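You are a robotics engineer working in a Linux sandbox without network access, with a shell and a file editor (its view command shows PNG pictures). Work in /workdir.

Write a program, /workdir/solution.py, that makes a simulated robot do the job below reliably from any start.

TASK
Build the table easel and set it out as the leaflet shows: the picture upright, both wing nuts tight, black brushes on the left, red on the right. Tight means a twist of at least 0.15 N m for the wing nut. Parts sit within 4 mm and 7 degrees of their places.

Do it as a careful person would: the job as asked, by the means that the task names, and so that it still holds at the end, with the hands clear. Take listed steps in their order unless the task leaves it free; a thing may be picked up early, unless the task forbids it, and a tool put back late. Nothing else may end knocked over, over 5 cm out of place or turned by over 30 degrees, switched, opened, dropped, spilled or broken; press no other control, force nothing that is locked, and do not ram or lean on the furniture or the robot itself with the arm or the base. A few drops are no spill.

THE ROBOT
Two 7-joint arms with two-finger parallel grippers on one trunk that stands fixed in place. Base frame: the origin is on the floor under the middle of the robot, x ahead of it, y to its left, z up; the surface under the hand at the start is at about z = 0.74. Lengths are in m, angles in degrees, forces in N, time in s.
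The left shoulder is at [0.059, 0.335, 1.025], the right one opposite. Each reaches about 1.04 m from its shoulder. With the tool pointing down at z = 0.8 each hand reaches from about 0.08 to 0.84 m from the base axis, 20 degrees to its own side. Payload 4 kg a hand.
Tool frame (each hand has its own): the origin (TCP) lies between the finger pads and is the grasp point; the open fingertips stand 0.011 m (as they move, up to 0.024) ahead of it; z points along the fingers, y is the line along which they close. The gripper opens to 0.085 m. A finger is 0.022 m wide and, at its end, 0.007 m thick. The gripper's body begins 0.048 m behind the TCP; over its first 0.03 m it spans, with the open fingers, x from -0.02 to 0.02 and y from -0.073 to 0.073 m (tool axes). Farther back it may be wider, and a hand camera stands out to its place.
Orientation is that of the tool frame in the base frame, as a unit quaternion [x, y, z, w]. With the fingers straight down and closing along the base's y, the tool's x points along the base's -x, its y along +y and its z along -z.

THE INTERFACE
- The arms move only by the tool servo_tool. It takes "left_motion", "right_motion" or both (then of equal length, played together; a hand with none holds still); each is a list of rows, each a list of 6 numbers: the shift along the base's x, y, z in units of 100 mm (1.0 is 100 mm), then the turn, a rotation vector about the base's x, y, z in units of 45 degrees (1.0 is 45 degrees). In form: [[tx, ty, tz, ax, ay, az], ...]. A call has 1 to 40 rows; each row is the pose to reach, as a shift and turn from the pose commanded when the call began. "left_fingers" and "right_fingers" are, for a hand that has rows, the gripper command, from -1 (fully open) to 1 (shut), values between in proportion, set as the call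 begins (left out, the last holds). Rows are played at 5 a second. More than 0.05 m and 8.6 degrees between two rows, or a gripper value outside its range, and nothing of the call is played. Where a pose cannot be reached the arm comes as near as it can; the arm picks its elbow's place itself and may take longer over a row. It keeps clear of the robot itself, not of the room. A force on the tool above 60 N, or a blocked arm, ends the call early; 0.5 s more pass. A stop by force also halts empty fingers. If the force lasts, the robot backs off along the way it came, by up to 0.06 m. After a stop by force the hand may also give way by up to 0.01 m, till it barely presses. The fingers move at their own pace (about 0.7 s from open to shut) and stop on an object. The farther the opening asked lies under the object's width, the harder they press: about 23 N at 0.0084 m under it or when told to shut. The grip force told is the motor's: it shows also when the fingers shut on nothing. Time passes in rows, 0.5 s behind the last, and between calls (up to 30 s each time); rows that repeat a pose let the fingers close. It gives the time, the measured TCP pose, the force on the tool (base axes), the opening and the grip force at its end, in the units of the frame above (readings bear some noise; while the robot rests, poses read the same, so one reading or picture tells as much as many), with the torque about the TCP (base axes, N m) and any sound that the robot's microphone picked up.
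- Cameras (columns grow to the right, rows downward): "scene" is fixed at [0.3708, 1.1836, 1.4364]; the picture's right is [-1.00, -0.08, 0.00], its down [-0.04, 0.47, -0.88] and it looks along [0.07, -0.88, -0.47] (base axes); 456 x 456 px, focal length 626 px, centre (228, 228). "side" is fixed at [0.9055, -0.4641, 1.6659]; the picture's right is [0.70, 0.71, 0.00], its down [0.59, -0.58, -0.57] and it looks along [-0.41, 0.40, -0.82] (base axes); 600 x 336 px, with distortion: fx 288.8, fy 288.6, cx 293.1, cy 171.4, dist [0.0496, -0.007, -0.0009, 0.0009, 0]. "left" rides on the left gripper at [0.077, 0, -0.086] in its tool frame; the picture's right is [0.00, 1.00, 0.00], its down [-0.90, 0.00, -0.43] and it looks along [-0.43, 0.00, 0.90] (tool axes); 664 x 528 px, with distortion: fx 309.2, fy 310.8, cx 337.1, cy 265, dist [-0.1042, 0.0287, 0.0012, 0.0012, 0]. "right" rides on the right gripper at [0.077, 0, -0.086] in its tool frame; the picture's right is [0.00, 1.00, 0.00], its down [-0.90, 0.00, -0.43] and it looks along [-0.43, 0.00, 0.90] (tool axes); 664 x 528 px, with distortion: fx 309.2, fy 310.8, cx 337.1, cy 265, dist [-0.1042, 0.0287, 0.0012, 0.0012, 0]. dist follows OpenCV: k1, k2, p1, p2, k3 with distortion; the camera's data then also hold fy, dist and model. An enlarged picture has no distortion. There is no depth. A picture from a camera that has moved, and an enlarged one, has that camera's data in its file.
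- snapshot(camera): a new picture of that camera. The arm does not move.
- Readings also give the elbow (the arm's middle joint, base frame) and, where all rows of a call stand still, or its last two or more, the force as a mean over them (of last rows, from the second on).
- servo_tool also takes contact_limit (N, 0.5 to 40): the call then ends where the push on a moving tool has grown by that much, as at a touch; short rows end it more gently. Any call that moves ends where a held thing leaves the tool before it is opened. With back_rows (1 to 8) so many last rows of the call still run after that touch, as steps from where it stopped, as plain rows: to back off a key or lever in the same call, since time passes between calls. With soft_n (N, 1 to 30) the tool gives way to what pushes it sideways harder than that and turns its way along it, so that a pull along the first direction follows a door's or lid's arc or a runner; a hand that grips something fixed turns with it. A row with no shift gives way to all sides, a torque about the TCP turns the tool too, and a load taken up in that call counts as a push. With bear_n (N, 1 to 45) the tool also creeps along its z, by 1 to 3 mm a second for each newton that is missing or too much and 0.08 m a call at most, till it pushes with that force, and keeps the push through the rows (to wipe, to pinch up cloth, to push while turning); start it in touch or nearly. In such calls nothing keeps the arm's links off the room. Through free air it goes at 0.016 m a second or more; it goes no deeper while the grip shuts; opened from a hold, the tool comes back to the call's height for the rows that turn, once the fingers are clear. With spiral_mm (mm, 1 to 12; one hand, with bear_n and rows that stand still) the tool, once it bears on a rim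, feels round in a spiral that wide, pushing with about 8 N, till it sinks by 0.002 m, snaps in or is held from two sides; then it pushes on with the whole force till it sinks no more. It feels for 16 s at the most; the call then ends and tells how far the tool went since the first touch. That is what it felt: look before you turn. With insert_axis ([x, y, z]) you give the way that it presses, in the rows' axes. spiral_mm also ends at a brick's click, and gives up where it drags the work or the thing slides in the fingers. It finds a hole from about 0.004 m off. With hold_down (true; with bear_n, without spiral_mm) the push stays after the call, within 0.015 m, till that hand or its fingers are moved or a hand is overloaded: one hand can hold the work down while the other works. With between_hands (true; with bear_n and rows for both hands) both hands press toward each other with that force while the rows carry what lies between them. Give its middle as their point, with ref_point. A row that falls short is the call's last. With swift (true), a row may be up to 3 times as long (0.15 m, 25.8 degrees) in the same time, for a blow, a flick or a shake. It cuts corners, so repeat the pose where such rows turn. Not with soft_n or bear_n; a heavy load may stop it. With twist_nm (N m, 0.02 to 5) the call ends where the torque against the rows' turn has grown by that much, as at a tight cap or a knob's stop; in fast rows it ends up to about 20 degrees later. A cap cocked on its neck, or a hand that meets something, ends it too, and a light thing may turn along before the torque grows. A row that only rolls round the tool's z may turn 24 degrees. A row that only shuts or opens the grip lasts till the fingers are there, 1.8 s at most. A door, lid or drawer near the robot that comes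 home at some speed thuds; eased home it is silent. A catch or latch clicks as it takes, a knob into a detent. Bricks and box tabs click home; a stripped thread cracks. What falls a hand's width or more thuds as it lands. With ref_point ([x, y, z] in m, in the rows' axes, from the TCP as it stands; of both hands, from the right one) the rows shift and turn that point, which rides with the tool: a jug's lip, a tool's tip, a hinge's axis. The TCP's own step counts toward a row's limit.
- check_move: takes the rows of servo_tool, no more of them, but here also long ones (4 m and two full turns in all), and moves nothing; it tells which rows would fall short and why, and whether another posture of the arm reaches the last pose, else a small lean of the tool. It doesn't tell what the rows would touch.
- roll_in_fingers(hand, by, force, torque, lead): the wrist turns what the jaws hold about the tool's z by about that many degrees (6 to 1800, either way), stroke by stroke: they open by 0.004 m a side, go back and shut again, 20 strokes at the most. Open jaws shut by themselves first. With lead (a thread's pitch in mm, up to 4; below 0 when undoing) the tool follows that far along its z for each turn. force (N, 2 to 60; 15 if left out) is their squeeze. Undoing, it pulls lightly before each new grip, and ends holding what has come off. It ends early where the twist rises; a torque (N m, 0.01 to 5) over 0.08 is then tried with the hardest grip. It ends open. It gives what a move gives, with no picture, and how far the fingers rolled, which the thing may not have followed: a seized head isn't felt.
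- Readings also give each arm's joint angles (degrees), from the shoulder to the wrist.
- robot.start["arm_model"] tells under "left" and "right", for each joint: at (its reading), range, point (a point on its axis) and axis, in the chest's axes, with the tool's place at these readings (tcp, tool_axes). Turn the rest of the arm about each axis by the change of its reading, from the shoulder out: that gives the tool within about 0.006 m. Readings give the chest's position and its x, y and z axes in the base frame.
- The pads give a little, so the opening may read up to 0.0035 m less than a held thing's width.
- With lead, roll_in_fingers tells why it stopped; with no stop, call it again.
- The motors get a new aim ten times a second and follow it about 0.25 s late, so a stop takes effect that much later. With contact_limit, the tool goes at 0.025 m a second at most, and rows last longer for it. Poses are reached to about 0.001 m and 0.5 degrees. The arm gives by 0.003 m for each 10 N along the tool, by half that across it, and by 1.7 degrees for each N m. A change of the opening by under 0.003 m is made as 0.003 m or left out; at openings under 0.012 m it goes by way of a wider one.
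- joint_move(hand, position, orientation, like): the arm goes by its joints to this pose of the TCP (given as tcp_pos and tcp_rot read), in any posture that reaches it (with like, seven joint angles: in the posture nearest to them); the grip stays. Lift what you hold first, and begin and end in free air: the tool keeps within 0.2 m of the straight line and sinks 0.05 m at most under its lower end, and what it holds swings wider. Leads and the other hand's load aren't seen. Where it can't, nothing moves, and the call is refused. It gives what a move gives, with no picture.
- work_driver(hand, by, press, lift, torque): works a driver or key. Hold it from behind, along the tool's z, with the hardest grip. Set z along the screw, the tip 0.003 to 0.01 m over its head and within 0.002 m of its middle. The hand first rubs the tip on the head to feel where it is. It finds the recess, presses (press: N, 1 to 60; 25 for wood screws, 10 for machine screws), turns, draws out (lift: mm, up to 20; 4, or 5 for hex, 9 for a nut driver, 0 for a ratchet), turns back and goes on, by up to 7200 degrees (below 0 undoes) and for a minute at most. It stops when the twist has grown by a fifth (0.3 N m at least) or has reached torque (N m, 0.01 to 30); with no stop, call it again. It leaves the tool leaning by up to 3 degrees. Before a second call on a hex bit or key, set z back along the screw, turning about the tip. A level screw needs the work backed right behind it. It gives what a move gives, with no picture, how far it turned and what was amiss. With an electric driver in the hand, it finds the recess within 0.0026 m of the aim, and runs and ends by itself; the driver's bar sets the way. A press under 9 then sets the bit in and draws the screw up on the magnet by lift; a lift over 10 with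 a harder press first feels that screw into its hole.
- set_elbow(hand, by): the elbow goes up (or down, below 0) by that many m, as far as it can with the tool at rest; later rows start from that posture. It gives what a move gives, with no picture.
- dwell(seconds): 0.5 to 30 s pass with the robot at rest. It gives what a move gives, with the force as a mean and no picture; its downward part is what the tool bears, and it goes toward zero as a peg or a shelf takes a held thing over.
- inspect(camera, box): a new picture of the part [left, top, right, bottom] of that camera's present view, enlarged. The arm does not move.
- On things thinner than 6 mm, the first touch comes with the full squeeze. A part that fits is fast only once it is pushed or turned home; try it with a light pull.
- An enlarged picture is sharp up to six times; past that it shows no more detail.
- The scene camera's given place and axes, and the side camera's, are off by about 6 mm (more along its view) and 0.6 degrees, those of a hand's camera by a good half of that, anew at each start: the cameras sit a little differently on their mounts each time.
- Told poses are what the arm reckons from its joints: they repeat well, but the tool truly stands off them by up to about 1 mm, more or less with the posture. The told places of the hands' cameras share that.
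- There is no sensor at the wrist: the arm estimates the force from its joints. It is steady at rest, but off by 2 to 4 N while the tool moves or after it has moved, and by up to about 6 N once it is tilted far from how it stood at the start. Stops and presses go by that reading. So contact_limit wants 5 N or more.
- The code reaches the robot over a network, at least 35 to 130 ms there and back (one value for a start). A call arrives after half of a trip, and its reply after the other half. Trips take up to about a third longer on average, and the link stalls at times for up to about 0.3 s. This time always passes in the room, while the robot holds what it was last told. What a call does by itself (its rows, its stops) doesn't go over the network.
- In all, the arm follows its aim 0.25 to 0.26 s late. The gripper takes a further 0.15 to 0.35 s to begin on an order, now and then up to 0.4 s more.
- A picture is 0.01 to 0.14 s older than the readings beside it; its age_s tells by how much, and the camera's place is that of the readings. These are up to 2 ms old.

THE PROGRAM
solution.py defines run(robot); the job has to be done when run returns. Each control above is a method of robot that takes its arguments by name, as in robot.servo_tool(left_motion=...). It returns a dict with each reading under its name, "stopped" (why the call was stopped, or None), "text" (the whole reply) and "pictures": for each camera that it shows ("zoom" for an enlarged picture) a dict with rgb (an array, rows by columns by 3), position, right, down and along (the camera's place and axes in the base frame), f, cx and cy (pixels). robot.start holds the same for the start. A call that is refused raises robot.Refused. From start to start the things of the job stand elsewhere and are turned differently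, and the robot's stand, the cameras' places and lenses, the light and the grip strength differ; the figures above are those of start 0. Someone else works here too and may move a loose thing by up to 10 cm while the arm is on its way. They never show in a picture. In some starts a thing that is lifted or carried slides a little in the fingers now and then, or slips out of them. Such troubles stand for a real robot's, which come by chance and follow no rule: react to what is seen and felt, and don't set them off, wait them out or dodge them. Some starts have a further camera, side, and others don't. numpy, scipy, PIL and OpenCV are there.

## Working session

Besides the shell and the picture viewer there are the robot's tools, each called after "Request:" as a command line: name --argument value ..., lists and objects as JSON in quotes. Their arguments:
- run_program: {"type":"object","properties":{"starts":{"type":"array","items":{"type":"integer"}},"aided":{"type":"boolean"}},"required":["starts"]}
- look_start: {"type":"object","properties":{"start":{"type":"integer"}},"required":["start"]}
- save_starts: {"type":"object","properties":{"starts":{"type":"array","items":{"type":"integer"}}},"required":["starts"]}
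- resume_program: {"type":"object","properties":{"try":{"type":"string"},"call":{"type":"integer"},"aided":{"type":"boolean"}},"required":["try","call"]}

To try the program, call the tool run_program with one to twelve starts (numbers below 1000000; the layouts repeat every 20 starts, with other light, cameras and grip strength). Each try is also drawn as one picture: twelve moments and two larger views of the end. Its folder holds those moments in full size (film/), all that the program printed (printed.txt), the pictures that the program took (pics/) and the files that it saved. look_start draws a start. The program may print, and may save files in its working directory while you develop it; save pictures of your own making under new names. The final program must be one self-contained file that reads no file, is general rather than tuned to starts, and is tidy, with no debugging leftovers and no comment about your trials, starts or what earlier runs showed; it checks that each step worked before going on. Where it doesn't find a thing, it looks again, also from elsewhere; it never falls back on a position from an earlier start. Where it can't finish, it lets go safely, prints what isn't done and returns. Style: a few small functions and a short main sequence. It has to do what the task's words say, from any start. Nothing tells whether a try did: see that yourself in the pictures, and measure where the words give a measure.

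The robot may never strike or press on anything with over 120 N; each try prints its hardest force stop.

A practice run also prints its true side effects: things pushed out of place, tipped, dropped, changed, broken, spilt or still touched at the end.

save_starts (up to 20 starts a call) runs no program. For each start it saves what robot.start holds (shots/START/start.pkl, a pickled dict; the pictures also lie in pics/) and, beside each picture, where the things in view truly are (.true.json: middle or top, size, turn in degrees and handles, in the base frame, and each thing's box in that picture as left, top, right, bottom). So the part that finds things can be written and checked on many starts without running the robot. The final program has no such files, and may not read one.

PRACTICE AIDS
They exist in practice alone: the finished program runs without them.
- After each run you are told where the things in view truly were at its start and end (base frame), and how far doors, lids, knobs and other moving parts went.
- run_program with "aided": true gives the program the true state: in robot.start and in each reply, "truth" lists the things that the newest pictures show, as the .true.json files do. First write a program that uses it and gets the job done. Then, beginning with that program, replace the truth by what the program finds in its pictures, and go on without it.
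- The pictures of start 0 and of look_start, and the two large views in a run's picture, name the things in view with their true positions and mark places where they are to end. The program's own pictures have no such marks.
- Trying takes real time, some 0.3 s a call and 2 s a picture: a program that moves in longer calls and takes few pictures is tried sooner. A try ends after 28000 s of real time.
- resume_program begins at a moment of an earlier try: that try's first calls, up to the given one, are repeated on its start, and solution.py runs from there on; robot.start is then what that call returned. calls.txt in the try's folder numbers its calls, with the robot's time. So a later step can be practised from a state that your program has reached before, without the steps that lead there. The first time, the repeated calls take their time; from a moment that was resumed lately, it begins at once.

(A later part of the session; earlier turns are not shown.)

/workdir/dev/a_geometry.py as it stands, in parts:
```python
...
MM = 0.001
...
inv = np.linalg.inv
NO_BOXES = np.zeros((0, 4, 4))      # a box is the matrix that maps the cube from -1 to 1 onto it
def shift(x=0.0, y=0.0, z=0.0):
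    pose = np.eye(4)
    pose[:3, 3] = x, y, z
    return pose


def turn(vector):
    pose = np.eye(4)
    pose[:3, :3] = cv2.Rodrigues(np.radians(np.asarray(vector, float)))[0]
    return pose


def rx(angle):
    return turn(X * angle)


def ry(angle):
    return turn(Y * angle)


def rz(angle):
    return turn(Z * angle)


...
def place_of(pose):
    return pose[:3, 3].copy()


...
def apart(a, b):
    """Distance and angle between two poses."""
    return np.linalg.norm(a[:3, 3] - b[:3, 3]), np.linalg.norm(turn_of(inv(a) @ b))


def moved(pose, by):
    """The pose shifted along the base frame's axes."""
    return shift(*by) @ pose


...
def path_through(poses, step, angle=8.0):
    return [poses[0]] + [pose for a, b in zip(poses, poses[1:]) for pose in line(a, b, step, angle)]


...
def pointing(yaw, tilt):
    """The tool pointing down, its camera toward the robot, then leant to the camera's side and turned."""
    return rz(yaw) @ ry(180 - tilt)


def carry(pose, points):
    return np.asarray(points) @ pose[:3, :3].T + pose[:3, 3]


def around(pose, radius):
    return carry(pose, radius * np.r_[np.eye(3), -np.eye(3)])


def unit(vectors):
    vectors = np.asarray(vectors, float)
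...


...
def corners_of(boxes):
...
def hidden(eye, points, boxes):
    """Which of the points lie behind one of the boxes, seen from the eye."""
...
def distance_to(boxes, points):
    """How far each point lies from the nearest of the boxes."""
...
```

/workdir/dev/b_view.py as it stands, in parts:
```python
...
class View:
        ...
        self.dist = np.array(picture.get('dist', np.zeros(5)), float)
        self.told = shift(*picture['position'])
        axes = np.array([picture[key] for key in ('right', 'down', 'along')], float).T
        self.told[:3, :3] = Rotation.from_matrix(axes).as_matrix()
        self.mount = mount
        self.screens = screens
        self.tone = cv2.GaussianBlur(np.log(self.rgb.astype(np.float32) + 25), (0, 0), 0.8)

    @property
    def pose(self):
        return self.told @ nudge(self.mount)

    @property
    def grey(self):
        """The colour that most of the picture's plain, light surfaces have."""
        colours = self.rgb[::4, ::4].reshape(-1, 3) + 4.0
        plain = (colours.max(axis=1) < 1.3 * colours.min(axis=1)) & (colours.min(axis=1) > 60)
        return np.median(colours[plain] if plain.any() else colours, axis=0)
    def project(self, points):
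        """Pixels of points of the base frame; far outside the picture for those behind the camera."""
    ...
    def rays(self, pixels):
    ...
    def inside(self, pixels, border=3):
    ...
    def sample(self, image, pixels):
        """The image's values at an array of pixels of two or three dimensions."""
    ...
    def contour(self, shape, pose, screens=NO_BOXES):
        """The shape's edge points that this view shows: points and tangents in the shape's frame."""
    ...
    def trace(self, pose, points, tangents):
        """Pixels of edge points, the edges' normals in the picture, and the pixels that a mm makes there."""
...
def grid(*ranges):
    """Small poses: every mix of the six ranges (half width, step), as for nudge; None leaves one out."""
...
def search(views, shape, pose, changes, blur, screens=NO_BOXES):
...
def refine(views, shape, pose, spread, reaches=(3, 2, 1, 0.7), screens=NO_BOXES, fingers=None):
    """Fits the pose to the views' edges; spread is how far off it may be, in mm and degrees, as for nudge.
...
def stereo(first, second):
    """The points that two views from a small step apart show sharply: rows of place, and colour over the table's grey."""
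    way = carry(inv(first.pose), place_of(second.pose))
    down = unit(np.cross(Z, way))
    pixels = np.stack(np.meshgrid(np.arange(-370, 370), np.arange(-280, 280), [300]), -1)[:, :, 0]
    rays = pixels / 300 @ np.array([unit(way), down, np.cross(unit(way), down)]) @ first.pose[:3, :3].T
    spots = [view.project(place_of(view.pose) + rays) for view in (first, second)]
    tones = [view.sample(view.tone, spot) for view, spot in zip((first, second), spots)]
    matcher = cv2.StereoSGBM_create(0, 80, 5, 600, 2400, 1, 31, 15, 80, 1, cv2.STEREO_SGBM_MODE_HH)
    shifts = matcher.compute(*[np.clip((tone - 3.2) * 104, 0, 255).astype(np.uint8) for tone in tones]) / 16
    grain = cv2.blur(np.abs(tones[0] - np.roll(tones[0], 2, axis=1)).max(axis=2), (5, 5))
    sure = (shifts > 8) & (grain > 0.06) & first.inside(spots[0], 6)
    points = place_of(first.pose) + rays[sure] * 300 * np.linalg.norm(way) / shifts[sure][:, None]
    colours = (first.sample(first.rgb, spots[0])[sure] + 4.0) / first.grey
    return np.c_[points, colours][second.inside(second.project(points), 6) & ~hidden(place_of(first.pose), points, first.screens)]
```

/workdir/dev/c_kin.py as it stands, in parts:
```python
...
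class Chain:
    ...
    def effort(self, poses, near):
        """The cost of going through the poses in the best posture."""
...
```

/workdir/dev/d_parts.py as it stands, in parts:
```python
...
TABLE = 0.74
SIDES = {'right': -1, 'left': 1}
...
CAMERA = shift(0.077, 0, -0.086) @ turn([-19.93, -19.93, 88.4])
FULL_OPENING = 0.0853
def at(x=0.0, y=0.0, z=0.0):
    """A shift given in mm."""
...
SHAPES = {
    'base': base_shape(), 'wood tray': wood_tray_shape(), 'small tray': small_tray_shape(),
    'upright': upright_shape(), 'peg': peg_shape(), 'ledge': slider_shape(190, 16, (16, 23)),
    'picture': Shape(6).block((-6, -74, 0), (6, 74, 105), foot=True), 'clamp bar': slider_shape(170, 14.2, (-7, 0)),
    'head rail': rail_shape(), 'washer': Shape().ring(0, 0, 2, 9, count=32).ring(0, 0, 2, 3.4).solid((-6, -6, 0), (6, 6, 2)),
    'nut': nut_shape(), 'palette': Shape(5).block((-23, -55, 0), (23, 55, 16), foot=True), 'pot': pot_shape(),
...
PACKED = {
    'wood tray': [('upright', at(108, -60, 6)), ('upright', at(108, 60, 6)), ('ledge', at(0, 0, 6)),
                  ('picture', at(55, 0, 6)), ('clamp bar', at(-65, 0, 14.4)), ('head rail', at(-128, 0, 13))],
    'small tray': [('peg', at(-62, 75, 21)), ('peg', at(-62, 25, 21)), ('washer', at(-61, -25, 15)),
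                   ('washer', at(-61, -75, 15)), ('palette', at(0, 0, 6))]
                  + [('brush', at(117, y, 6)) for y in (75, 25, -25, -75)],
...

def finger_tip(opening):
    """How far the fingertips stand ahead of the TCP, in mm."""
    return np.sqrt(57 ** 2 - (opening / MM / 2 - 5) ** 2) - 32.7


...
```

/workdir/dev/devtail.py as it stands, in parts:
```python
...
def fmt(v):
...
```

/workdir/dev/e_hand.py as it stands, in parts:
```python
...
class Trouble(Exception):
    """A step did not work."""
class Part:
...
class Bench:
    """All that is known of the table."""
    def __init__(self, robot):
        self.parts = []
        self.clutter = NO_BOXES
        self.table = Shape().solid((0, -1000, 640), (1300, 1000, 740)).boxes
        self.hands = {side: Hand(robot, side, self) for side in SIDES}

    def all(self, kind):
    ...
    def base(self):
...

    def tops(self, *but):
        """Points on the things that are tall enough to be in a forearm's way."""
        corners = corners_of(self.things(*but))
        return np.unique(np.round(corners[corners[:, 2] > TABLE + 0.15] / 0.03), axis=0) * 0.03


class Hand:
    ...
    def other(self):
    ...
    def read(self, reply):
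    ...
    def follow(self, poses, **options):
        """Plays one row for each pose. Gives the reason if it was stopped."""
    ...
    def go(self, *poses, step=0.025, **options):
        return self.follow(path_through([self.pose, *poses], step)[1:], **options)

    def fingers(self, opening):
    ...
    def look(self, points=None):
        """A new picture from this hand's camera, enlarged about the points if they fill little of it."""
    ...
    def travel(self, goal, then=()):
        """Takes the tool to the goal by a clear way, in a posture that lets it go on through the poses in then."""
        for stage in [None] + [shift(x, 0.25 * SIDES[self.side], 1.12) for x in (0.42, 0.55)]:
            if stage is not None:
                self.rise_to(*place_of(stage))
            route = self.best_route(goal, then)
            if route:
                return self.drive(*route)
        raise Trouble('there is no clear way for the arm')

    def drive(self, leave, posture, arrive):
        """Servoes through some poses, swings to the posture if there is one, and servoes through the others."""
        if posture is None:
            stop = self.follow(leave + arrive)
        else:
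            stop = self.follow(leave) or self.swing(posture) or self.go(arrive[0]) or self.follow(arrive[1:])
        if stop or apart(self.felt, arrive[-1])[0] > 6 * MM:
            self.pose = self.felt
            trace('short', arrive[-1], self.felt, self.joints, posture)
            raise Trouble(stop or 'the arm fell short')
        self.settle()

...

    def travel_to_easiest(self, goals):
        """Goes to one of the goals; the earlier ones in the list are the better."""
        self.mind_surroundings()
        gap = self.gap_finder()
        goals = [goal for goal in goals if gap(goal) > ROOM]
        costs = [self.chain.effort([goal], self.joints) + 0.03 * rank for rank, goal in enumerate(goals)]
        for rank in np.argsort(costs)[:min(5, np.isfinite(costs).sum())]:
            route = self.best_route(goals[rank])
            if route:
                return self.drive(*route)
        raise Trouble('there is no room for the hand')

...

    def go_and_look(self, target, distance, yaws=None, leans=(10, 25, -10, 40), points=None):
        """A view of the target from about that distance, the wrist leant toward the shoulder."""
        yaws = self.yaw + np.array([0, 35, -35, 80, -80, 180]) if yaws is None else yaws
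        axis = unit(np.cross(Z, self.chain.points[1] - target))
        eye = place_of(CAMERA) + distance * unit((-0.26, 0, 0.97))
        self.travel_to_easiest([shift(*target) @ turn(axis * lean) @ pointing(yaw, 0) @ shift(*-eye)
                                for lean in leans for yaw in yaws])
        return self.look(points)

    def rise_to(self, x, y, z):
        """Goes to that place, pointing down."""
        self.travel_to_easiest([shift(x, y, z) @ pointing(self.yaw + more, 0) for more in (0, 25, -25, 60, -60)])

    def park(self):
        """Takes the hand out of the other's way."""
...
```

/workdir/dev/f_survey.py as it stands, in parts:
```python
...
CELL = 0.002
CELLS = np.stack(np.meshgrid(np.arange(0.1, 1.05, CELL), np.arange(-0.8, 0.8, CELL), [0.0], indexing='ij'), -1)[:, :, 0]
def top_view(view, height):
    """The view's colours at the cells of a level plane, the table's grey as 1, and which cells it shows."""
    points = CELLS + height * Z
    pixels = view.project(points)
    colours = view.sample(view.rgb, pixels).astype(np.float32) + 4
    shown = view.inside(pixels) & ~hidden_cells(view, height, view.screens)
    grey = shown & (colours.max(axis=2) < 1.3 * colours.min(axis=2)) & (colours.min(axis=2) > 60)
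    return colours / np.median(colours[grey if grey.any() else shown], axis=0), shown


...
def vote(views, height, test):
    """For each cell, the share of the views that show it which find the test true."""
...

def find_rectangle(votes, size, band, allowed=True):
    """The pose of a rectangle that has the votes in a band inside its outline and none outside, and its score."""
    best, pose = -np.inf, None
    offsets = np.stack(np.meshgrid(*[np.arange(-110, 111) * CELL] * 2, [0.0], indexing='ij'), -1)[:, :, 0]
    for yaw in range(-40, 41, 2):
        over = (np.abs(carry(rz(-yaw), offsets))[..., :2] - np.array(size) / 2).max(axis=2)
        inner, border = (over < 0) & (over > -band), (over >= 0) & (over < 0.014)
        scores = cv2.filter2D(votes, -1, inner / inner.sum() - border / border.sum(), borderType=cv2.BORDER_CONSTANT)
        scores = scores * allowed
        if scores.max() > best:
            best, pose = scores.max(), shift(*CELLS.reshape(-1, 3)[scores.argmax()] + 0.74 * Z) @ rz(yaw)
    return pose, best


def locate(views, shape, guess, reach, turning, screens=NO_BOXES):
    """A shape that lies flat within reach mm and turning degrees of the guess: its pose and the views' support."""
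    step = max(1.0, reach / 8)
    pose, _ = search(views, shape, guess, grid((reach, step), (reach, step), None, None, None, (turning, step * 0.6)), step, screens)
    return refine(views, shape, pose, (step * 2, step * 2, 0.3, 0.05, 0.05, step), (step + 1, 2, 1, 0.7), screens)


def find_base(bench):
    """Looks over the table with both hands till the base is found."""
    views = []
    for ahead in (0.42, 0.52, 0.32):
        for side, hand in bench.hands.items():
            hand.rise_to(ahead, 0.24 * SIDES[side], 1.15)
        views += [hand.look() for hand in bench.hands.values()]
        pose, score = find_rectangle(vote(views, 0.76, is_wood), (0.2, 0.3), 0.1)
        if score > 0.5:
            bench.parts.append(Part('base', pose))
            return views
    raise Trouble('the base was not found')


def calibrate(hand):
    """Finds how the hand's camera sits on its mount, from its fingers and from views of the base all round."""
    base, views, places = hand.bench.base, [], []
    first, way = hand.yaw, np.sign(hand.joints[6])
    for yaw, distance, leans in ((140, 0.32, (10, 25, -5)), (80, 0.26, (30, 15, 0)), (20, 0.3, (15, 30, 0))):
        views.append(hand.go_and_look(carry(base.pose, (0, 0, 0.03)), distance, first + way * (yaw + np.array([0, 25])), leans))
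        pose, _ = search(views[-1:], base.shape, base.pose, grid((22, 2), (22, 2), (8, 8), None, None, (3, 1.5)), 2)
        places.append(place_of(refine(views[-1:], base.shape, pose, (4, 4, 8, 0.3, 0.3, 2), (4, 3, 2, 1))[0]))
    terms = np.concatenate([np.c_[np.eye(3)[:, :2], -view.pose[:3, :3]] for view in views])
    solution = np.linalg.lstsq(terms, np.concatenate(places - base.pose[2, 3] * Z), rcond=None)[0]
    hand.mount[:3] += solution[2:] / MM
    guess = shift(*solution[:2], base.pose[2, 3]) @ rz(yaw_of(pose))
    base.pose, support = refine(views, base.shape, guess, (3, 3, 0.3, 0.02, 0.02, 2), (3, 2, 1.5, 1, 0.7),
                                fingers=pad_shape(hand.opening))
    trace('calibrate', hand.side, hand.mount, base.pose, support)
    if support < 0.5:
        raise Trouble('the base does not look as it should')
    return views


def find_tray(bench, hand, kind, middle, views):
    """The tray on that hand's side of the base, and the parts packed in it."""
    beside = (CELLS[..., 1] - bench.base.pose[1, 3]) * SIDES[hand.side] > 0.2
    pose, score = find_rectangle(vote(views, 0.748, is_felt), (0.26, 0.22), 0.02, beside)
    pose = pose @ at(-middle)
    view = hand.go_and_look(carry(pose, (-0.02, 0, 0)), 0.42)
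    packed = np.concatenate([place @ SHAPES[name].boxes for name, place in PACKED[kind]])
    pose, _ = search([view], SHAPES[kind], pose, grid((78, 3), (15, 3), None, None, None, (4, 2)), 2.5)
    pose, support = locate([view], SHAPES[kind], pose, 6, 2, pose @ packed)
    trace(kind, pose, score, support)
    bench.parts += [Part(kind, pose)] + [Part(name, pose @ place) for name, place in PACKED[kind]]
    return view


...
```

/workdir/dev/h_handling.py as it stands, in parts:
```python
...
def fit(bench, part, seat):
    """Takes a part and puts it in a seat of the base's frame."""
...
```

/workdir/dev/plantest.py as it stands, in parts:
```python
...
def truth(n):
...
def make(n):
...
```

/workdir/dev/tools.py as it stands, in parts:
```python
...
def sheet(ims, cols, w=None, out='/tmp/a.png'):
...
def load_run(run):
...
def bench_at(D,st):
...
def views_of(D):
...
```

View /tmp/a.png

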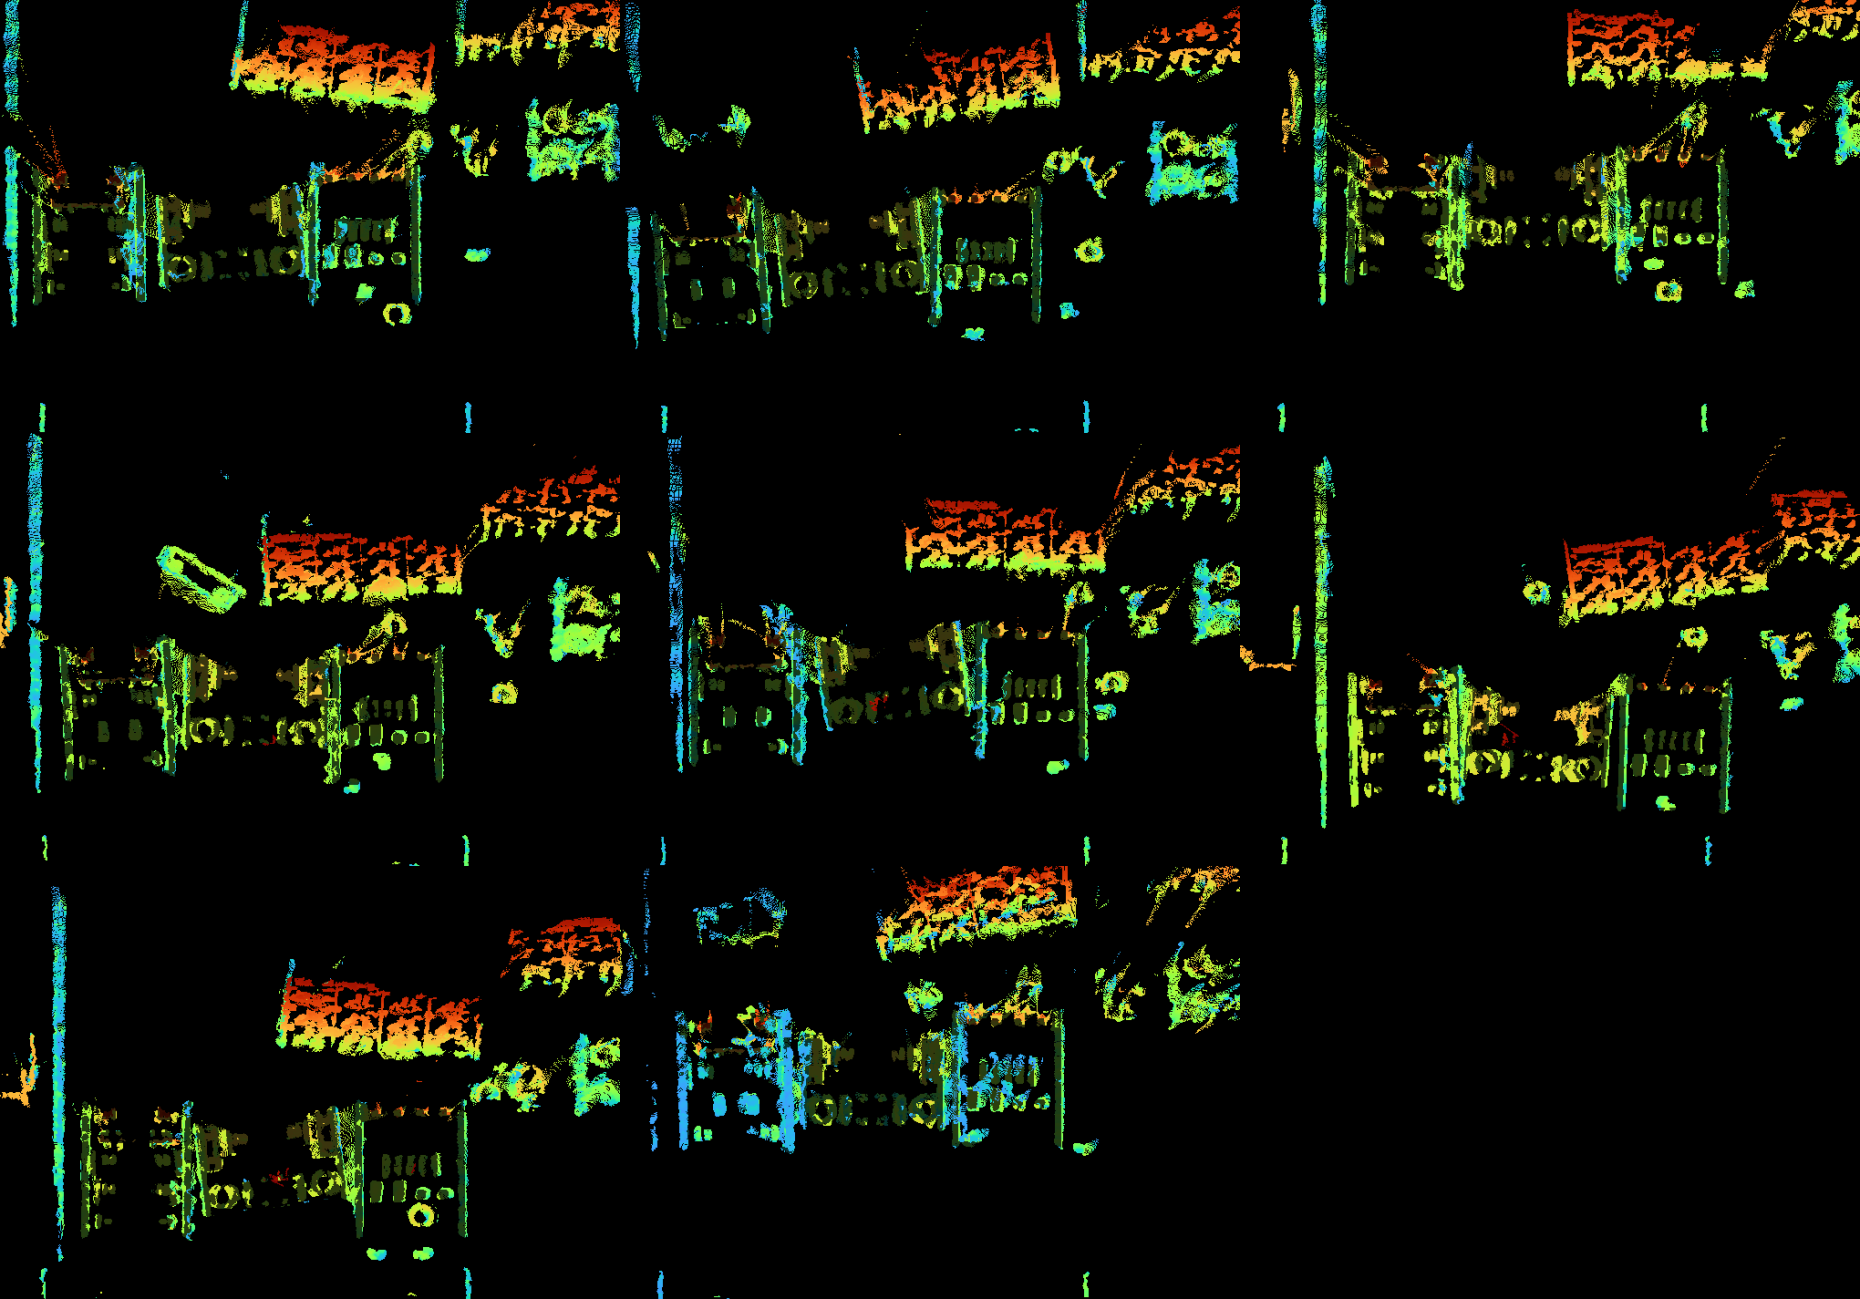

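```bash
cd /workdir; python3 - <<'E'
s=open('dev/b_view.py').read()
s=s.replace('''    sure = (shifts > 8) & (grain > 0.06) & first.inside(spots[0], 6)
    points = place_of(first.pose) + rays[sure] * 300 * np.linalg.norm(way) / shifts[sure][:, None]
''','''    sure = (shifts > 8) & (cv2.morphologyEx(shifts, cv2.MORPH_GRADIENT, np.ones((5, 5))) < 1.2) & first.inside(spots[0], 6)
    over = shifts - 300 * np.linalg.norm(way) * rays[..., 2] / (TABLE - first.pose[2, 3])
    stereo.bias = np.percentile(np.r_[0, over[sure & (grain < 0.03) & (np.abs(over) < 2)]], (20,35,50,65))
    shifts -= np.percentile(np.r_[0, over[sure & (grain < 0.03) & (np.abs(over) < 2)]], 40)
    sure &= grain > 0.06
    points = place_of(first.pose) + rays[sure] * 300 * np.linalg.norm(way) / shifts[sure][:, None]
''')
open('dev/b_view.py','w').write(s)
E
cat > /tmp/t2.py <<'E'
exec(open('dev/tools.py').read())
for n in (0,5,6,12,16,17):
    D=load_run(f'022_start{n}'); V=views_of(D); F=sorted(glob.glob(D['dir']+'/pics/*.json'))[-len(V):]
    for i in range(0,8,2):
        stereo(V[i],V[i+1]); print(n,i,[json.load(open(f)).get('age_s') for f in F[i:i+2]],stereo.bias,fmt(inv(V[i].pose)@V[i+1].pose))
E
python3 /tmp/t2.py
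```

```text
0 0 [0.033, 0.04] [-0.59 -0.26  0.02  0.26] <-40.0 -0.7 -0.5|-0.1 -0.0 -0.1>
0 2 [0.043, 0.039] [-0.24  0.06  0.28  0.51] <-40.3 0.2 -1.0|-0.0 0.1 0.1>
0 4 [0.034, 0.04] [-0.39 -0.07  0.15  0.39] <40.9 -0.6 -0.2|-0.1 0.0 -0.5>
0 6 [0.036, 0.043] [-0.26  0.03  0.28  0.67] <41.2 -1.3 0.0|-0.3 -0.0 -0.0>
5 0 [0.033, 0.028] [-0.42 -0.09  0.19  0.42] <-40.7 0.5 -0.3|0.2 0.2 0.1>
5 2 [0.025, 0.044] [0.03 0.35 0.58 0.82] <-40.7 0.2 0.3|-0.2 0.0 0.1>
5 4 [0.026, 0.045] [-0.04  0.26  0.55  0.83] <40.7 -0.2 -0.4|-0.0 -0.0 -0.0>
5 6 [0.047, 0.042] [-0.48 -0.19  0.06  0.37] <40.7 -0.0 -0.1|-0.1 -0.1 -0.0>
6 0 [0.075, 0.084] [-0.38 -0.08  0.16  0.37] <-39.9 0.8 -0.1|0.0 0.1 0.0>
6 2 [0.072, 0.074] [-0.03  0.28  0.5   0.75] <-37.9 -0.5 -0.2|0.2 -0.6 0.1>
6 4 [0.1, 0.089] [-0.84 -0.56 -0.26  0.05] <40.1 -0.2 -0.4|0.0 0.0 -0.0>Traceback (most recent call last):
  File "/tmp/t2.py", line 5, in <module>
    stereo(V[i],V[i+1]); print(n,i,[json.load(open(f)).get('age_s') for f in F[i:i+2]],stereo.bias,fmt(inv(V[i].pose)@V[i+1].pose))
           ~^^^
IndexError: list index out of range
```

```bash
cd /workdir; sed -i 's/for n in (0,5,6,12,16,17)/for n in (16,17)/' /tmp/t2.py; python3 /tmp/t2.py
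```

```text
16 0 [0.041, 0.04] [-0.34 -0.09  0.11  0.3 ] <-41.0 -1.1 -0.5|0.0 0.1 0.0>
16 2 [0.025, 0.037] [-0.46 -0.2   0.01  0.21] <-40.6 -1.1 -0.7|0.0 0.0 0.0>
16 4 [0.022, 0.03] [-0.12  0.16  0.46  0.82] <39.9 1.1 0.4|0.1 0.1 0.0>
16 6 [0.026, 0.037] [-0.51 -0.18  0.07  0.37] <40.5 -0.1 0.3|0.0 -0.1 -0.0>
17 0 [0.115, 0.126] [-0.86 -0.52 -0.26  0.04] <-41.1 0.3 -0.5|0.1 0.1 0.0>
17 2 [0.1, 0.125] [-0.23  0.07  0.3   0.54] <-40.4 -0.6 -0.1|-0.2 0.1 0.1>
17 4 [0.108, 0.118] [-1.07 -0.82 -0.6  -0.35] <40.1 -1.0 0.2|0.0 -0.1 -0.0>
17 6 [0.117, 0.117] [-1.33 -1.05 -0.77 -0.37] <41.0 -0.5 -0.7|-0.2 -0.1 -0.1>
```

```bash
cd /workdir; python3 - <<'E'
s=open('dev/b_view.py').read()
a=s.index("    over = shifts -"); b=s.index("    sure &= grain")
s=s[:a]+s[b:]
s=s.replace("np.arange(-370, 370), np.arange(-280, 280), [300]","np.arange(-380, 380), np.arange(-380, 380), [300]")
s=s.replace("& ~hidden(place_of(first.pose), points, first.screens)]","& (distance_to(first.screens, points) > 0.04)]")
s=s.replace("    @property\n    def grey","    @functools.cached_property\n    def grey")
open('dev/b_view.py','w').write(s)

s=open('dev/e_hand.py').read()
s=s.replace("        return self.follow(path_through([self.pose, *poses], step)[1:], **options)","        return self.follow(path_through([self.pose, *poses], step)[1:] + [poses[-1]], **options)")
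s=s.replace("stop = self.follow(leave + arrive)","stop = self.follow(leave + arrive + arrive[-1:])").replace("self.follow(arrive[1:])","self.follow(arrive[1:] + arrive[-1:])")
s=s.replace("        self.clutter = NO_BOXES\n","        self.strays = np.zeros((0, 6))      # points in the scans, with their colours, that no part accounts for\n        self.clutter = NO_BOXES\n")
s=s.replace('''    def tops(self''','''    def floor(self, points, *but):
        """The height of whatever would bear a thing laid down at each of the points."""
        heights = np.full(len(points), TABLE)
        for box in self.screens(*but):
            top = box[2, 3] + np.abs(box[2, :3]).max()
            if top < TABLE + 0.065:
                heights[(distance_to([box], np.c_[points[:, :2], np.full(len(points), box[2, 3])]) < MM) & (heights < top)] = top
        return heights

    def unexplained(self, points, margin, *but):
        """Those of the points that lie farther than the margin from all parts, the trays' bare floors aside."""
        boxes = [part.boxes[part.kind in PACKED:] for part in self.parts if part not in but]
        return points[distance_to(np.concatenate([NO_BOXES] + boxes), points[:, :3]) > margin]

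    def note(self, points):
        """Keeps the points that no part accounts for, and makes columns to keep clear of where they crowd."""
        self.strays = self.unexplained(points, 0.005)
        points = self.unexplained(self.strays, 0.025)
        voxels, counts = np.unique(np.floor((points[:, :3] - TABLE * Z) / 0.015), axis=0, return_counts=True)
        heights = {(x, y): z for x, y, z in voxels[counts > 30] if z > 0}
        self.clutter = np.array([at(15 * x + 7.5, 15 * y + 7.5, TABLE / MM) @ np.diag([0.0075, 0.0075, 0.015 * (z + 1), 1])
                                 for (x, y), z in heights.items()]).reshape(-1, 4, 4)

    def tops(self''')
s=s.replace("        for stage in [None] + [shift(x, 0.25 * SIDES[self.side], 1.12) for x in (0.42, 0.55)]:\n            if stage is not None:\n                self.rise_to(*place_of(stage))",
"        for ahead in (None, 0.42, 0.55):\n            if ahead:\n                self.rise_to(ahead, 0.25 * SIDES[self.side], 1.12)")
s=s.replace('''    def rise_to(self''','''    def scan(self):
        """Three views, each a small step from the first."""
        camera, views = self.pose @ CAMERA, [self.look()]
        for step in (shift(x=0.04), shift(y=0.04)):
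            self.travel(camera @ step @ inv(CAMERA))
            views.append(self.look())
        return views

    def rise_to(self''')
open('dev/e_hand.py','w').write(s)

s=open('dev/f_survey.py').read()
s=s.replace('''    grey = shown & (colours.max(axis=2) < 1.3 * colours.min(axis=2)) & (colours.min(axis=2) > 60)
    return colours / np.median(colours[grey if grey.any() else shown], axis=0), shown''','''    return colours / view.grey, shown''')
a=s.index("def find_rectangle"); b=s.index("def locate(")
s=s[:a]+'''def rectangles(votes, size, band, yaws, count):
    """Where rectangles lie that have the votes in a band inside their outline and none outside, the best first."""
    offsets = np.stack(np.meshgrid(*[np.arange(-110, 111) * CELL] * 2, [0.0], indexing='ij'), -1)[:, :, 0]
    scores = []
    for yaw in yaws:
        over = (np.abs(carry(rz(-yaw), offsets))[..., :2] - np.array(size) / 2).max(axis=2)
        inner, border = (over < 0) & (over > -band), (over >= 0) & (over < 0.014)
        kernel = inner / inner.sum() - border / border.sum()
        scores.append(cv2.filter2D(np.float32(votes), -1, kernel, borderType=cv2.BORDER_CONSTANT))
    best, turns, found = np.max(scores, axis=0), np.argmax(scores, axis=0), []
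    while len(found) < count and best.max() > 0.02:
        cell = np.unravel_index(best.argmax(), best.shape)
        found.append(shift(*CELLS[cell] + TABLE * Z) @ rz(yaws[turns[cell]]))
        trace('  rectangle', found[-1], best.max())
        best[np.linalg.norm(CELLS - CELLS[cell], axis=2) < max(0.025, 0.4 * max(size))] = 0
    return found


'''+s[b:]
a=s.index("def find_base"); b=s.index("def calibrate")
s=s[:a]+'''def find_base(bench, views):
    """The base is the wooden rectangle that has its edges."""
    guesses = rectangles(vote(views, 0.76, is_wood), (0.2, 0.3), 0.1, range(-40, 41, 2), 3)
    changes = grid((21, 3), (21, 3), None, None, None, (4, 2))
    fits = [search([view], SHAPES['base'], guess, changes, 3) for guess in guesses for view in views]
    if not fits:
        raise Trouble('the base was not found')
    trace('bases', np.array([fit[1] for fit in fits]))
    bench.parts.append(Part('base', max(fits, key=lambda fit: fit[1])[0]))


'''+s[b:]
a=s.index("    pose, score = find_rectangle(vote(views, 0.748")
s=s[:a]+'''    for guess in rectangles(vote(views, 0.748, is_felt) * beside, (0.26, 0.22), 0.02, range(-40, 41, 2), 2):
        view = hand.go_and_look(place_of(guess), 0.42)
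        pose, _ = search([view], SHAPES[kind], guess @ at(-middle), grid((78, 3), (15, 3), None, None, None, (4, 2)), 2.5)
        packed = np.concatenate([pose @ place @ SHAPES[name].boxes for name, place in PACKED[kind]])
        pose, support = locate([view], SHAPES[kind], pose, 6, 2, packed)
        trace(kind, pose, support)
        if support > 0.5:
            bench.parts += [Part(kind, pose)] + [Part(name, pose @ place) for name, place in PACKED[kind]]
            return view
    raise Trouble(f'the {kind} was not found')


def points_of(scans):
    """The points that the scans show on and above the table."""
    points = np.concatenate([stereo(views[0], other) for views in scans for other in views[1:]])
    return points[((points[:, :3] > (0.14, -0.8, TABLE - 0.012)) & (points[:, :3] < (1.05, 0.8, 1.05))).all(axis=1)]


def chroma_match(kind, colours):
    """From 0 to 1, how well each colour suits the kind of part."""
    if kind not in CHROMAS:
        return np.ones(len(colours))
    return np.exp(-0.5 * ((-np.diff(np.log(colours)) - CHROMAS[kind]) ** 2).sum(axis=1) / 0.13 ** 2)


def leads(kind, points, count):
    """Places where points of the part's colour make a patch of about its size, with nothing tall on it."""
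    def tally(weights):
        cells = [np.append(values, values[-1] + CELL) - CELL / 2 for values in (CELLS[:, 0, 0], CELLS[0, :, 1])]
        return np.histogram2d(points[:, 0], points[:, 1], cells, weights=weights)[0]
    low = points[:, 2] < TABLE + 0.075
    votes = np.minimum(cv2.GaussianBlur(tally(low * (0.06 + chroma_match(kind, points[:, 3:]))), (0, 0), 1.5), 1)
    votes /= 1 + 3 * cv2.blur(tally(~low * 1.0), (35, 35))
    width, length = FOOTPRINTS[kind]
    return rectangles(votes, np.array([width + 8, length + 8]) * MM, 0.02, range(0, 180, 6 if length > 100 else 45), count)


def bedded(bench, frame, length):
    """The frame raised and sloped so that a thing of that length along its y lies on whatever is there."""
    steps = np.linspace(-0.5, 0.5, 30) * length * MM
    heights = bench.floor(carry(frame, np.outer(steps, Y))) - frame[2, 3]
    slopes = (heights[15:, None] - heights[:15]) / (steps[15:, None] - steps[:15])
    middles = heights[:15] - slopes * steps[:15]
    return frame @ shift(z=middles.max()) @ rx(np.degrees(np.arctan(slopes.flat[middles.argmax()])))


def recognise(bench, kind, lead, views):
    """The pose in which the part, lying in any way about the lead, suits the views best, and their support."""
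    shape, screens, length = SHAPES[kind], bench.screens(), FOOTPRINTS[kind][1]
    if length > 100:
        frames = [bedded(bench, lead, length) @ rz(yaw) for yaw in (0, 180)]
        changes, blur = grid((14, 2), (34, 2), None, None, None, (8, 2)), 2.0
    else:
        floors = np.unique(np.round(bench.floor(around(lead, 0.012)), 3))
        frames = [moved(lead, (floor - TABLE) * Z) @ rz(yaw) for floor in floors for yaw in range(0, 360, 15)]
        changes, blur = grid((13.5, 1.5), (13.5, 1.5)), 1.3
    guesses = [(*search(views[:1], shape, frame @ rest, inv(rest) @ changes @ rest, blur, screens), index)
               for index, rest in enumerate(RESTS[kind]) for frame in frames]
    guesses = [guess for index in range(len(RESTS[kind]))
               for guess in sorted(guesses, key=lambda guess: -guess[1] * (guess[2] == index))[:3]]
    spread = np.repeat((3, min(10, 400 / length)), 3)
    fits = [refine(views, shape, guess[0], spread, (4, 3, 2, 1.5, 1, 0.7), screens) for guess in guesses]
    pose, support = max(fits, key=lambda fit: fit[1])
    pixels = [view.project(carry(pose, view.contour(shape, pose, screens)[0])) for view in views]
    colour = max(chroma_match(kind, (view.sample(view.rgb, 0.85 * some + 0.15 * some.mean(axis=0)) + 4.0) / view.grey).mean()
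                 for view, some in zip(views, pixels)) if min(map(len, pixels)) else 0
    trace('recognise', kind, lead, pose, support, colour, np.array([fit[1] for fit in fits]))
    return pose, support * (colour > 0.08)


def nearest_hand(bench, place):
    hand = bench.hands['left' if place[1] > 0 else 'right']
    hand.other.park()
    hand.fingers(FULL_OPENING)
    return hand


def examine(bench, kind, lead):
    """Looks closely at a lead from two sides. Gives the pose of the part if it lies there."""
    hand, radius = nearest_hand(bench, place_of(lead)), FOOTPRINTS[kind][1] * MM / 2 + 0.02
    views = [hand.go_and_look(place_of(lead), 0.27 + radius / 2, points=around(lead, radius))]
    views.append(hand.go_and_look(place_of(lead), 0.27 + radius / 2, points=around(lead, radius), unlike=views[0]))
    pose, support = recognise(bench, kind, lead, views)
    return pose if support > 0.6 else None


def find(bench, kind, near, points=None):
    """Finds a part that the bench does not know of: among the points, else in new scans ever farther from near."""
    places = [np.array([x, y, TABLE]) for x in (0.35, 0.55, 0.75) for y in (-0.5, -0.2, 0.1, 0.4)]
    places = [near] + sorted(places, key=lambda place: np.linalg.norm(place - near))
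    seen = []
    for place in [None] * (points is not None) + places:
        try:
            if place is not None:
                hand = nearest_hand(bench, place)
                hand.go_and_look(place, 0.4)
                points = points_of([hand.scan()])
            for lead in leads(kind, bench.unexplained(points, 0.005), 4):
                if sum(apart(lead, other)[0] < 0.015 for other in seen) < 2:
                    seen.append(lead)
                    pose = examine(bench, kind, lead)
                    if pose is not None:
                        return pose
        except Trouble as trouble:
            trace('find', trouble)
    raise Trouble(f'the {kind} was not found')


def add_loose(bench, kind, near):
    bench.parts.append(Part(kind, find(bench, kind, near, bench.strays)))
    bench.note(bench.strays)


def survey(bench):
    """Finds all the parts, and whatever else stands about."""
    scans = []
    for side, hand in bench.hands.items():
        hand.other.park()
        for ahead, tilt in ((0.35, 0), (0.57, 12)):
            hand.travel_to_easiest([shift(ahead, 0.24 * SIDES[side], 1.15) @ pointing(yaw, tilt) for yaw in (0, -15, 15)])
            scans.append(hand.scan())
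    bench.note(points_of(scans))
    views = [views[0] for views in scans]
    find_base(bench, views)
    for side, kind, middle in (('left', 'wood tray', -35), ('right', 'small tray', -23)):
        bench.hands[side].other.park()
        views += calibrate(bench.hands[side])
        views.append(find_tray(bench, bench.hands[side], kind, middle, views))
        check_packed(bench, kind, views[-1])
    bench.note(points_of(scans))
    for kind, count in COUNTS.items():
        while len(bench.all(kind)) < count:
            add_loose(bench, kind, place_of(bench.base.pose))


def check_packed(bench, kind, view):
    """Keeps those of a tray's parts that the view shows in their places."""
    for part in bench.parts[-len(PACKED[kind]):]:
        pose, support = refine([view], part.shape, part.pose, (2, 2, 0.4, 0.4, 0.4, 1.5), screens=bench.screens(part))
        trace('packed', part.kind, inv(part.pose) @ pose, support)
        if support < 0.4:
            bench.parts.remove(part)
'''
s=s.replace("def calibrate(hand)","def calibrate(hand)")
open('dev/f_survey.py','w').write(s)

s=open('dev/e_hand.py').read()
a=s.index("    def go_and_look"); b=s.index("    def scan(")
s=s[:a]+'''    def go_and_look(self, target, distance, yaws=None, leans=(10, 25, -10, 40), points=None, unlike=None):
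        """A view of the target from about that distance, the wrist leant toward the shoulder, unlike another view."""
        yaws = self.yaw + np.array([0, 35, -35, 80, -80, 180]) if yaws is None else yaws
        axis = unit(np.cross(Z, self.chain.points[1] - target))
        eye = place_of(CAMERA) + distance * unit((-0.26, 0, 0.97))
        goals = [shift(*target) @ turn(axis * lean) @ pointing(yaw, 0) @ shift(*-eye) for lean in leans for yaw in yaws]
        things = self.bench.screens()
        eyes = [place_of(goal @ CAMERA) for goal in goals]
        self.travel_to_easiest([goal for goal, eye in zip(goals, eyes)
                                if not (unlike and np.linalg.norm(eye - place_of(unlike.pose)) < 0.35 * distance)],
                               lambda goal: hidden(place_of(goal @ CAMERA), around(shift(*target + 0.015 * Z), 0.012), things).mean())
        return self.look(points)

'''+s[b:]
s=s.replace('''    def travel_to_easiest(self, goals):''','''    def travel_to_easiest(self, goals, flaw=lambda goal: 0):''')
s=s.replace("self.chain.effort([goal], self.joints) + 0.03 * rank for rank","self.chain.effort([goal], self.joints) + 0.03 * rank + 3 * flaw(goal) for rank")
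open('dev/e_hand.py','w').write(s)

s=open('dev/d_parts.py').read()
s=s.replace('''

def finger_tip''','''COUNTS = {'upright': 2, 'peg': 2, 'ledge': 1, 'picture': 1, 'clamp bar': 1, 'head rail': 1, 'washer': 2, 'palette': 1,
          'brush': 4, 'pot': 2, 'nut': 2}

# The ways in which a loose part may lie on a level floor, its middle over the origin and its length along y.
RESTS = {
    'upright': [at(0, 113, 9) @ rx(90) @ rz(roll) for roll in (0, 90, 180, 270)],
    'peg': [at(0, -4.5, 7) @ rz(90), at(z=16) @ ry(-90)],
    'ledge': [at(), at(z=20) @ ry(172), at(-11, 0, 24) @ ry(90), at(11, 0, 24) @ ry(-90)],
    'picture': [at(-52.5, 0, 6) @ ry(90), at(52.5, 0, 6) @ ry(-90), at()],
    'clamp bar': [at(z=3.7) @ ry(9), at(z=14.2) @ ry(180), at(-4, 0, 24) @ ry(90), at(4, 0, 24) @ ry(-90)],
    'head rail': [at(), at(-5, 0, 12) @ ry(90)],
    'washer': [at()],
    'nut': [at()] + [at(-9, 0, 7) @ ry(90) @ rz(roll) for roll in (-19, 19)],
    'palette': [at(), at(z=16) @ ry(180), at(-8, 0, 23) @ ry(90)],
    'pot': [at(), at(-21, 0, 22) @ ry(90), at(z=42) @ ry(180)],
    'brush': [at(0, 84, 5) @ rx(90)],
}
FOOTPRINTS = {'upright': (18, 226), 'peg': (14, 40), 'ledge': (48, 190), 'picture': (105, 148), 'clamp bar': (48, 170),
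              'head rail': (24, 160), 'washer': (18, 18), 'nut': (26, 26), 'palette': (46, 110), 'pot': (44, 44),
              'brush': (10, 168)}

# The logarithms of red over green and of green over blue.
CHROMAS = {'nut': (0.16, 0.5), 'pot': (-0.42, -0.22), 'clamp bar': (0.34, 0.22), 'peg': (0.34, 0.22),
           'upright': (0.28, 0.42), 'ledge': (0.28, 0.42), 'head rail': (0.28, 0.42)}


def finger_tip''')
open('dev/d_parts.py','w').write(s)
E
cat > /tmp/t.py <<'E'
__name__='x'
exec(open('dev/plantest.py').read())
NUT={0:[(.405,-.238),(.487,-.478)],1:[(.32,-.215),(.37,-.42)],2:[(.475,-.347),(.415,-.545)],5:[(.33,-.275),(.275,-.213)],6:[(.44,-.497),(.32,-.397)],12:[(.455,-.64),(.24,-.372)],16:[(.2,-.263),(.205,-.367)],17:[(.455,-.21),(.435,-.453)]}
ims=[]; L=[]; trace=lambda *a: L.append(a)
for n in NUT:
    D=load_run(f'022_start{n}'); V=views_of(D); b=make(n); pots=b.all('pot'); bar=truth(n)['easel clamp bar'][0]; b.parts=[p for p in b.parts if p.kind!='pot']
    if D['states']: b.parts=bench_at(D,D['states'][max(D['states'])]).parts
    if n in (1,5,6,17): b.parts.remove(b.all('clamp bar')[0])
    k=min(8,len(V)//2*2); t=time.time(); S=points_of([V[i:i+2] for i in range(0,k,2)]); b.note(np.r_[S,S]); o=[n,len(b.clutter)]
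    for kind,T in (('nut',NUT[n]),('pot',[place_of(p.pose)[:2] for p in pots]),('clamp bar',[bar[:2]]*(n in (1,5,6,17)))):
        if not T: continue
        L.clear(); F=leads(kind,b.strays,6); o.append(kind+' '+' '.join('%.2f%s'%(l[2],'' if d>.04 else '*%.0f'%(d*1000)) for l,f in zip(L,F) for d in [min(np.linalg.norm(place_of(f)[:2]-c) for c in T)]))
    print(*o,'%.1fs'%(time.time()-t),sep=' | ')
    b2=Bench(types.SimpleNamespace(start=D['start'])); L.clear(); find_base(b2,V[0:k:2]); print('   ',fmt(inv(b.base.pose)@b2.base.pose),L[-1][1],[round(float(l[2]),2) for l in L[:-1]])
    b.parts+=pots; b.note(b.strays)
    im=np.zeros((*CELLS.shape[:2],3),np.uint8)
    for B,f in ((b.screens(),.3),(b.clutter,1)):
      for box in B:
        c=corners_of(box[None]); h=c[:,2].max()-.74
        cv2.fillConvexPoly(im,cv2.convexHull(np.round((c[:,1::-1]-CELLS[0,0,1::-1])/CELL).astype(np.int32)),(cv2.applyColorMap(np.uint8([[np.clip(60+np.sqrt(abs(h)/.3)*195,0,255)]]),cv2.COLORMAP_TURBO)[0,0]*f).tolist())
    ims.append(im[::-1,::-1][:,120:])
sheet(ims,4,450)
E
rm /tmp/a.png; python3 /tmp/t.py
```

```text
0 | 476 | nut 0.68*9 0.66*9 0.48 0.39 0.38 0.38 | pot 0.59*5 0.42 0.25*28 0.24*2 0.24*21 0.24 | 4.0s
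    <-2.9 4.2 -0.3|-0.0 -0.0 0.2> [0.9  0.88 0.87 0.83 0.28 0.   0.35 0.   0.19 0.   0.24 0.  ] [0.7, 0.59, 0.56]
1 | 369 | nut 0.58*4 0.53*10 0.52 0.31 0.28 0.27 | pot 0.79*6 0.67*7 0.42 0.28 0.27*29 0.21*20 | clamp bar 0.34 0.34 0.30*9 0.26 0.25 0.23 | 4.0s
    <2.9 -0.7 0.0|0.0 0.0 0.0> [0.85 0.87 0.87 0.   0.   0.22 0.   0.   0.17] [0.7, 0.51, 0.5]
2 | 285 | nut 0.62*5 0.56*3 0.47 0.43 0.40 0.37 | pot 0.40*3 0.40*6 0.20*23 0.19*30 0.18 0.16*24 | 2.6s
    <-3.0 2.2 0.0|0.0 0.0 -1.0> [0.85 0.81 0.81 0.24 0.   0.46 0.27 0.   0.22] [0.68, 0.62, 0.55]
5 | 526 | nut 0.44 0.41 0.39 0.39*6 0.38 0.38 | pot 0.77*3 0.62*4 0.31*29 0.29 0.26*29 0.25 | clamp bar 0.52*3 0.41 0.38 0.36 0.30 0.30 | 4.4s
    <0.5 -1.9 -0.3|0.0 -0.0 -0.9> [0.81 0.82 0.85 0.85 0.27 0.12 0.25 0.16 0.   0.   0.14 0.  ] [0.75, 0.5, 0.48]
6 | 323 | nut 0.59*5 0.57*4 0.39 0.38 0.31 0.30 | pot 0.72*4 0.53*5 0.30*30 0.23*22 0.21*27 0.21*32 | clamp bar 0.34 0.29 0.25 0.24 0.23 0.22 | 3.8s
    <0.0 0.4 0.0|0.0 0.0 0.0> [0.85 0.81 0.86 0.28 0.   0.63 0.   0.   0.16] [0.74, 0.56, 0.47]
12 | 434 | nut 0.65*4 0.65*8 0.44 0.43 0.41 0.40 | pot 0.73*4 0.67*6 0.25*21 0.21 0.20*26 0.20*25 | 3.1s
    <3.2 -3.0 0.0|0.0 0.0 0.0> [0.78 0.86 0.86 0.07 0.19 0.19 0.   0.   0.18] [0.76, 0.52, 0.45]
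16 | 463 | nut 0.58*5 0.55*5 0.53 0.42 0.41 0.39 | pot 0.58*5 0.46*3 0.25*27 0.25*30 0.23*23 0.22 | 3.9s
    <-0.8 -3.1 0.1|-0.0 -0.0 1.0> [0.86 0.87 0.78 0.82 0.   0.16 0.19 0.1  0.   0.   0.16 0.  ] [0.8, 0.51, 0.5]
17 | 384 | nut 0.61*8 0.58 0.58 0.56 0.48*9 0.45 | pot 0.56*20 0.46*12 0.29*2 0.21 0.21 0.20*32 | clamp bar 0.29 0.28 0.26 0.25 0.25 0.23 | 4.7s
    <-5.0 -0.2 -0.1|-0.0 -0.0 0.1> [0.88 0.86 0.85 0.84 0.26 0.   0.37 0.   0.28 0.   0.24 0.  ] [0.71, 0.67, 0.61]
```

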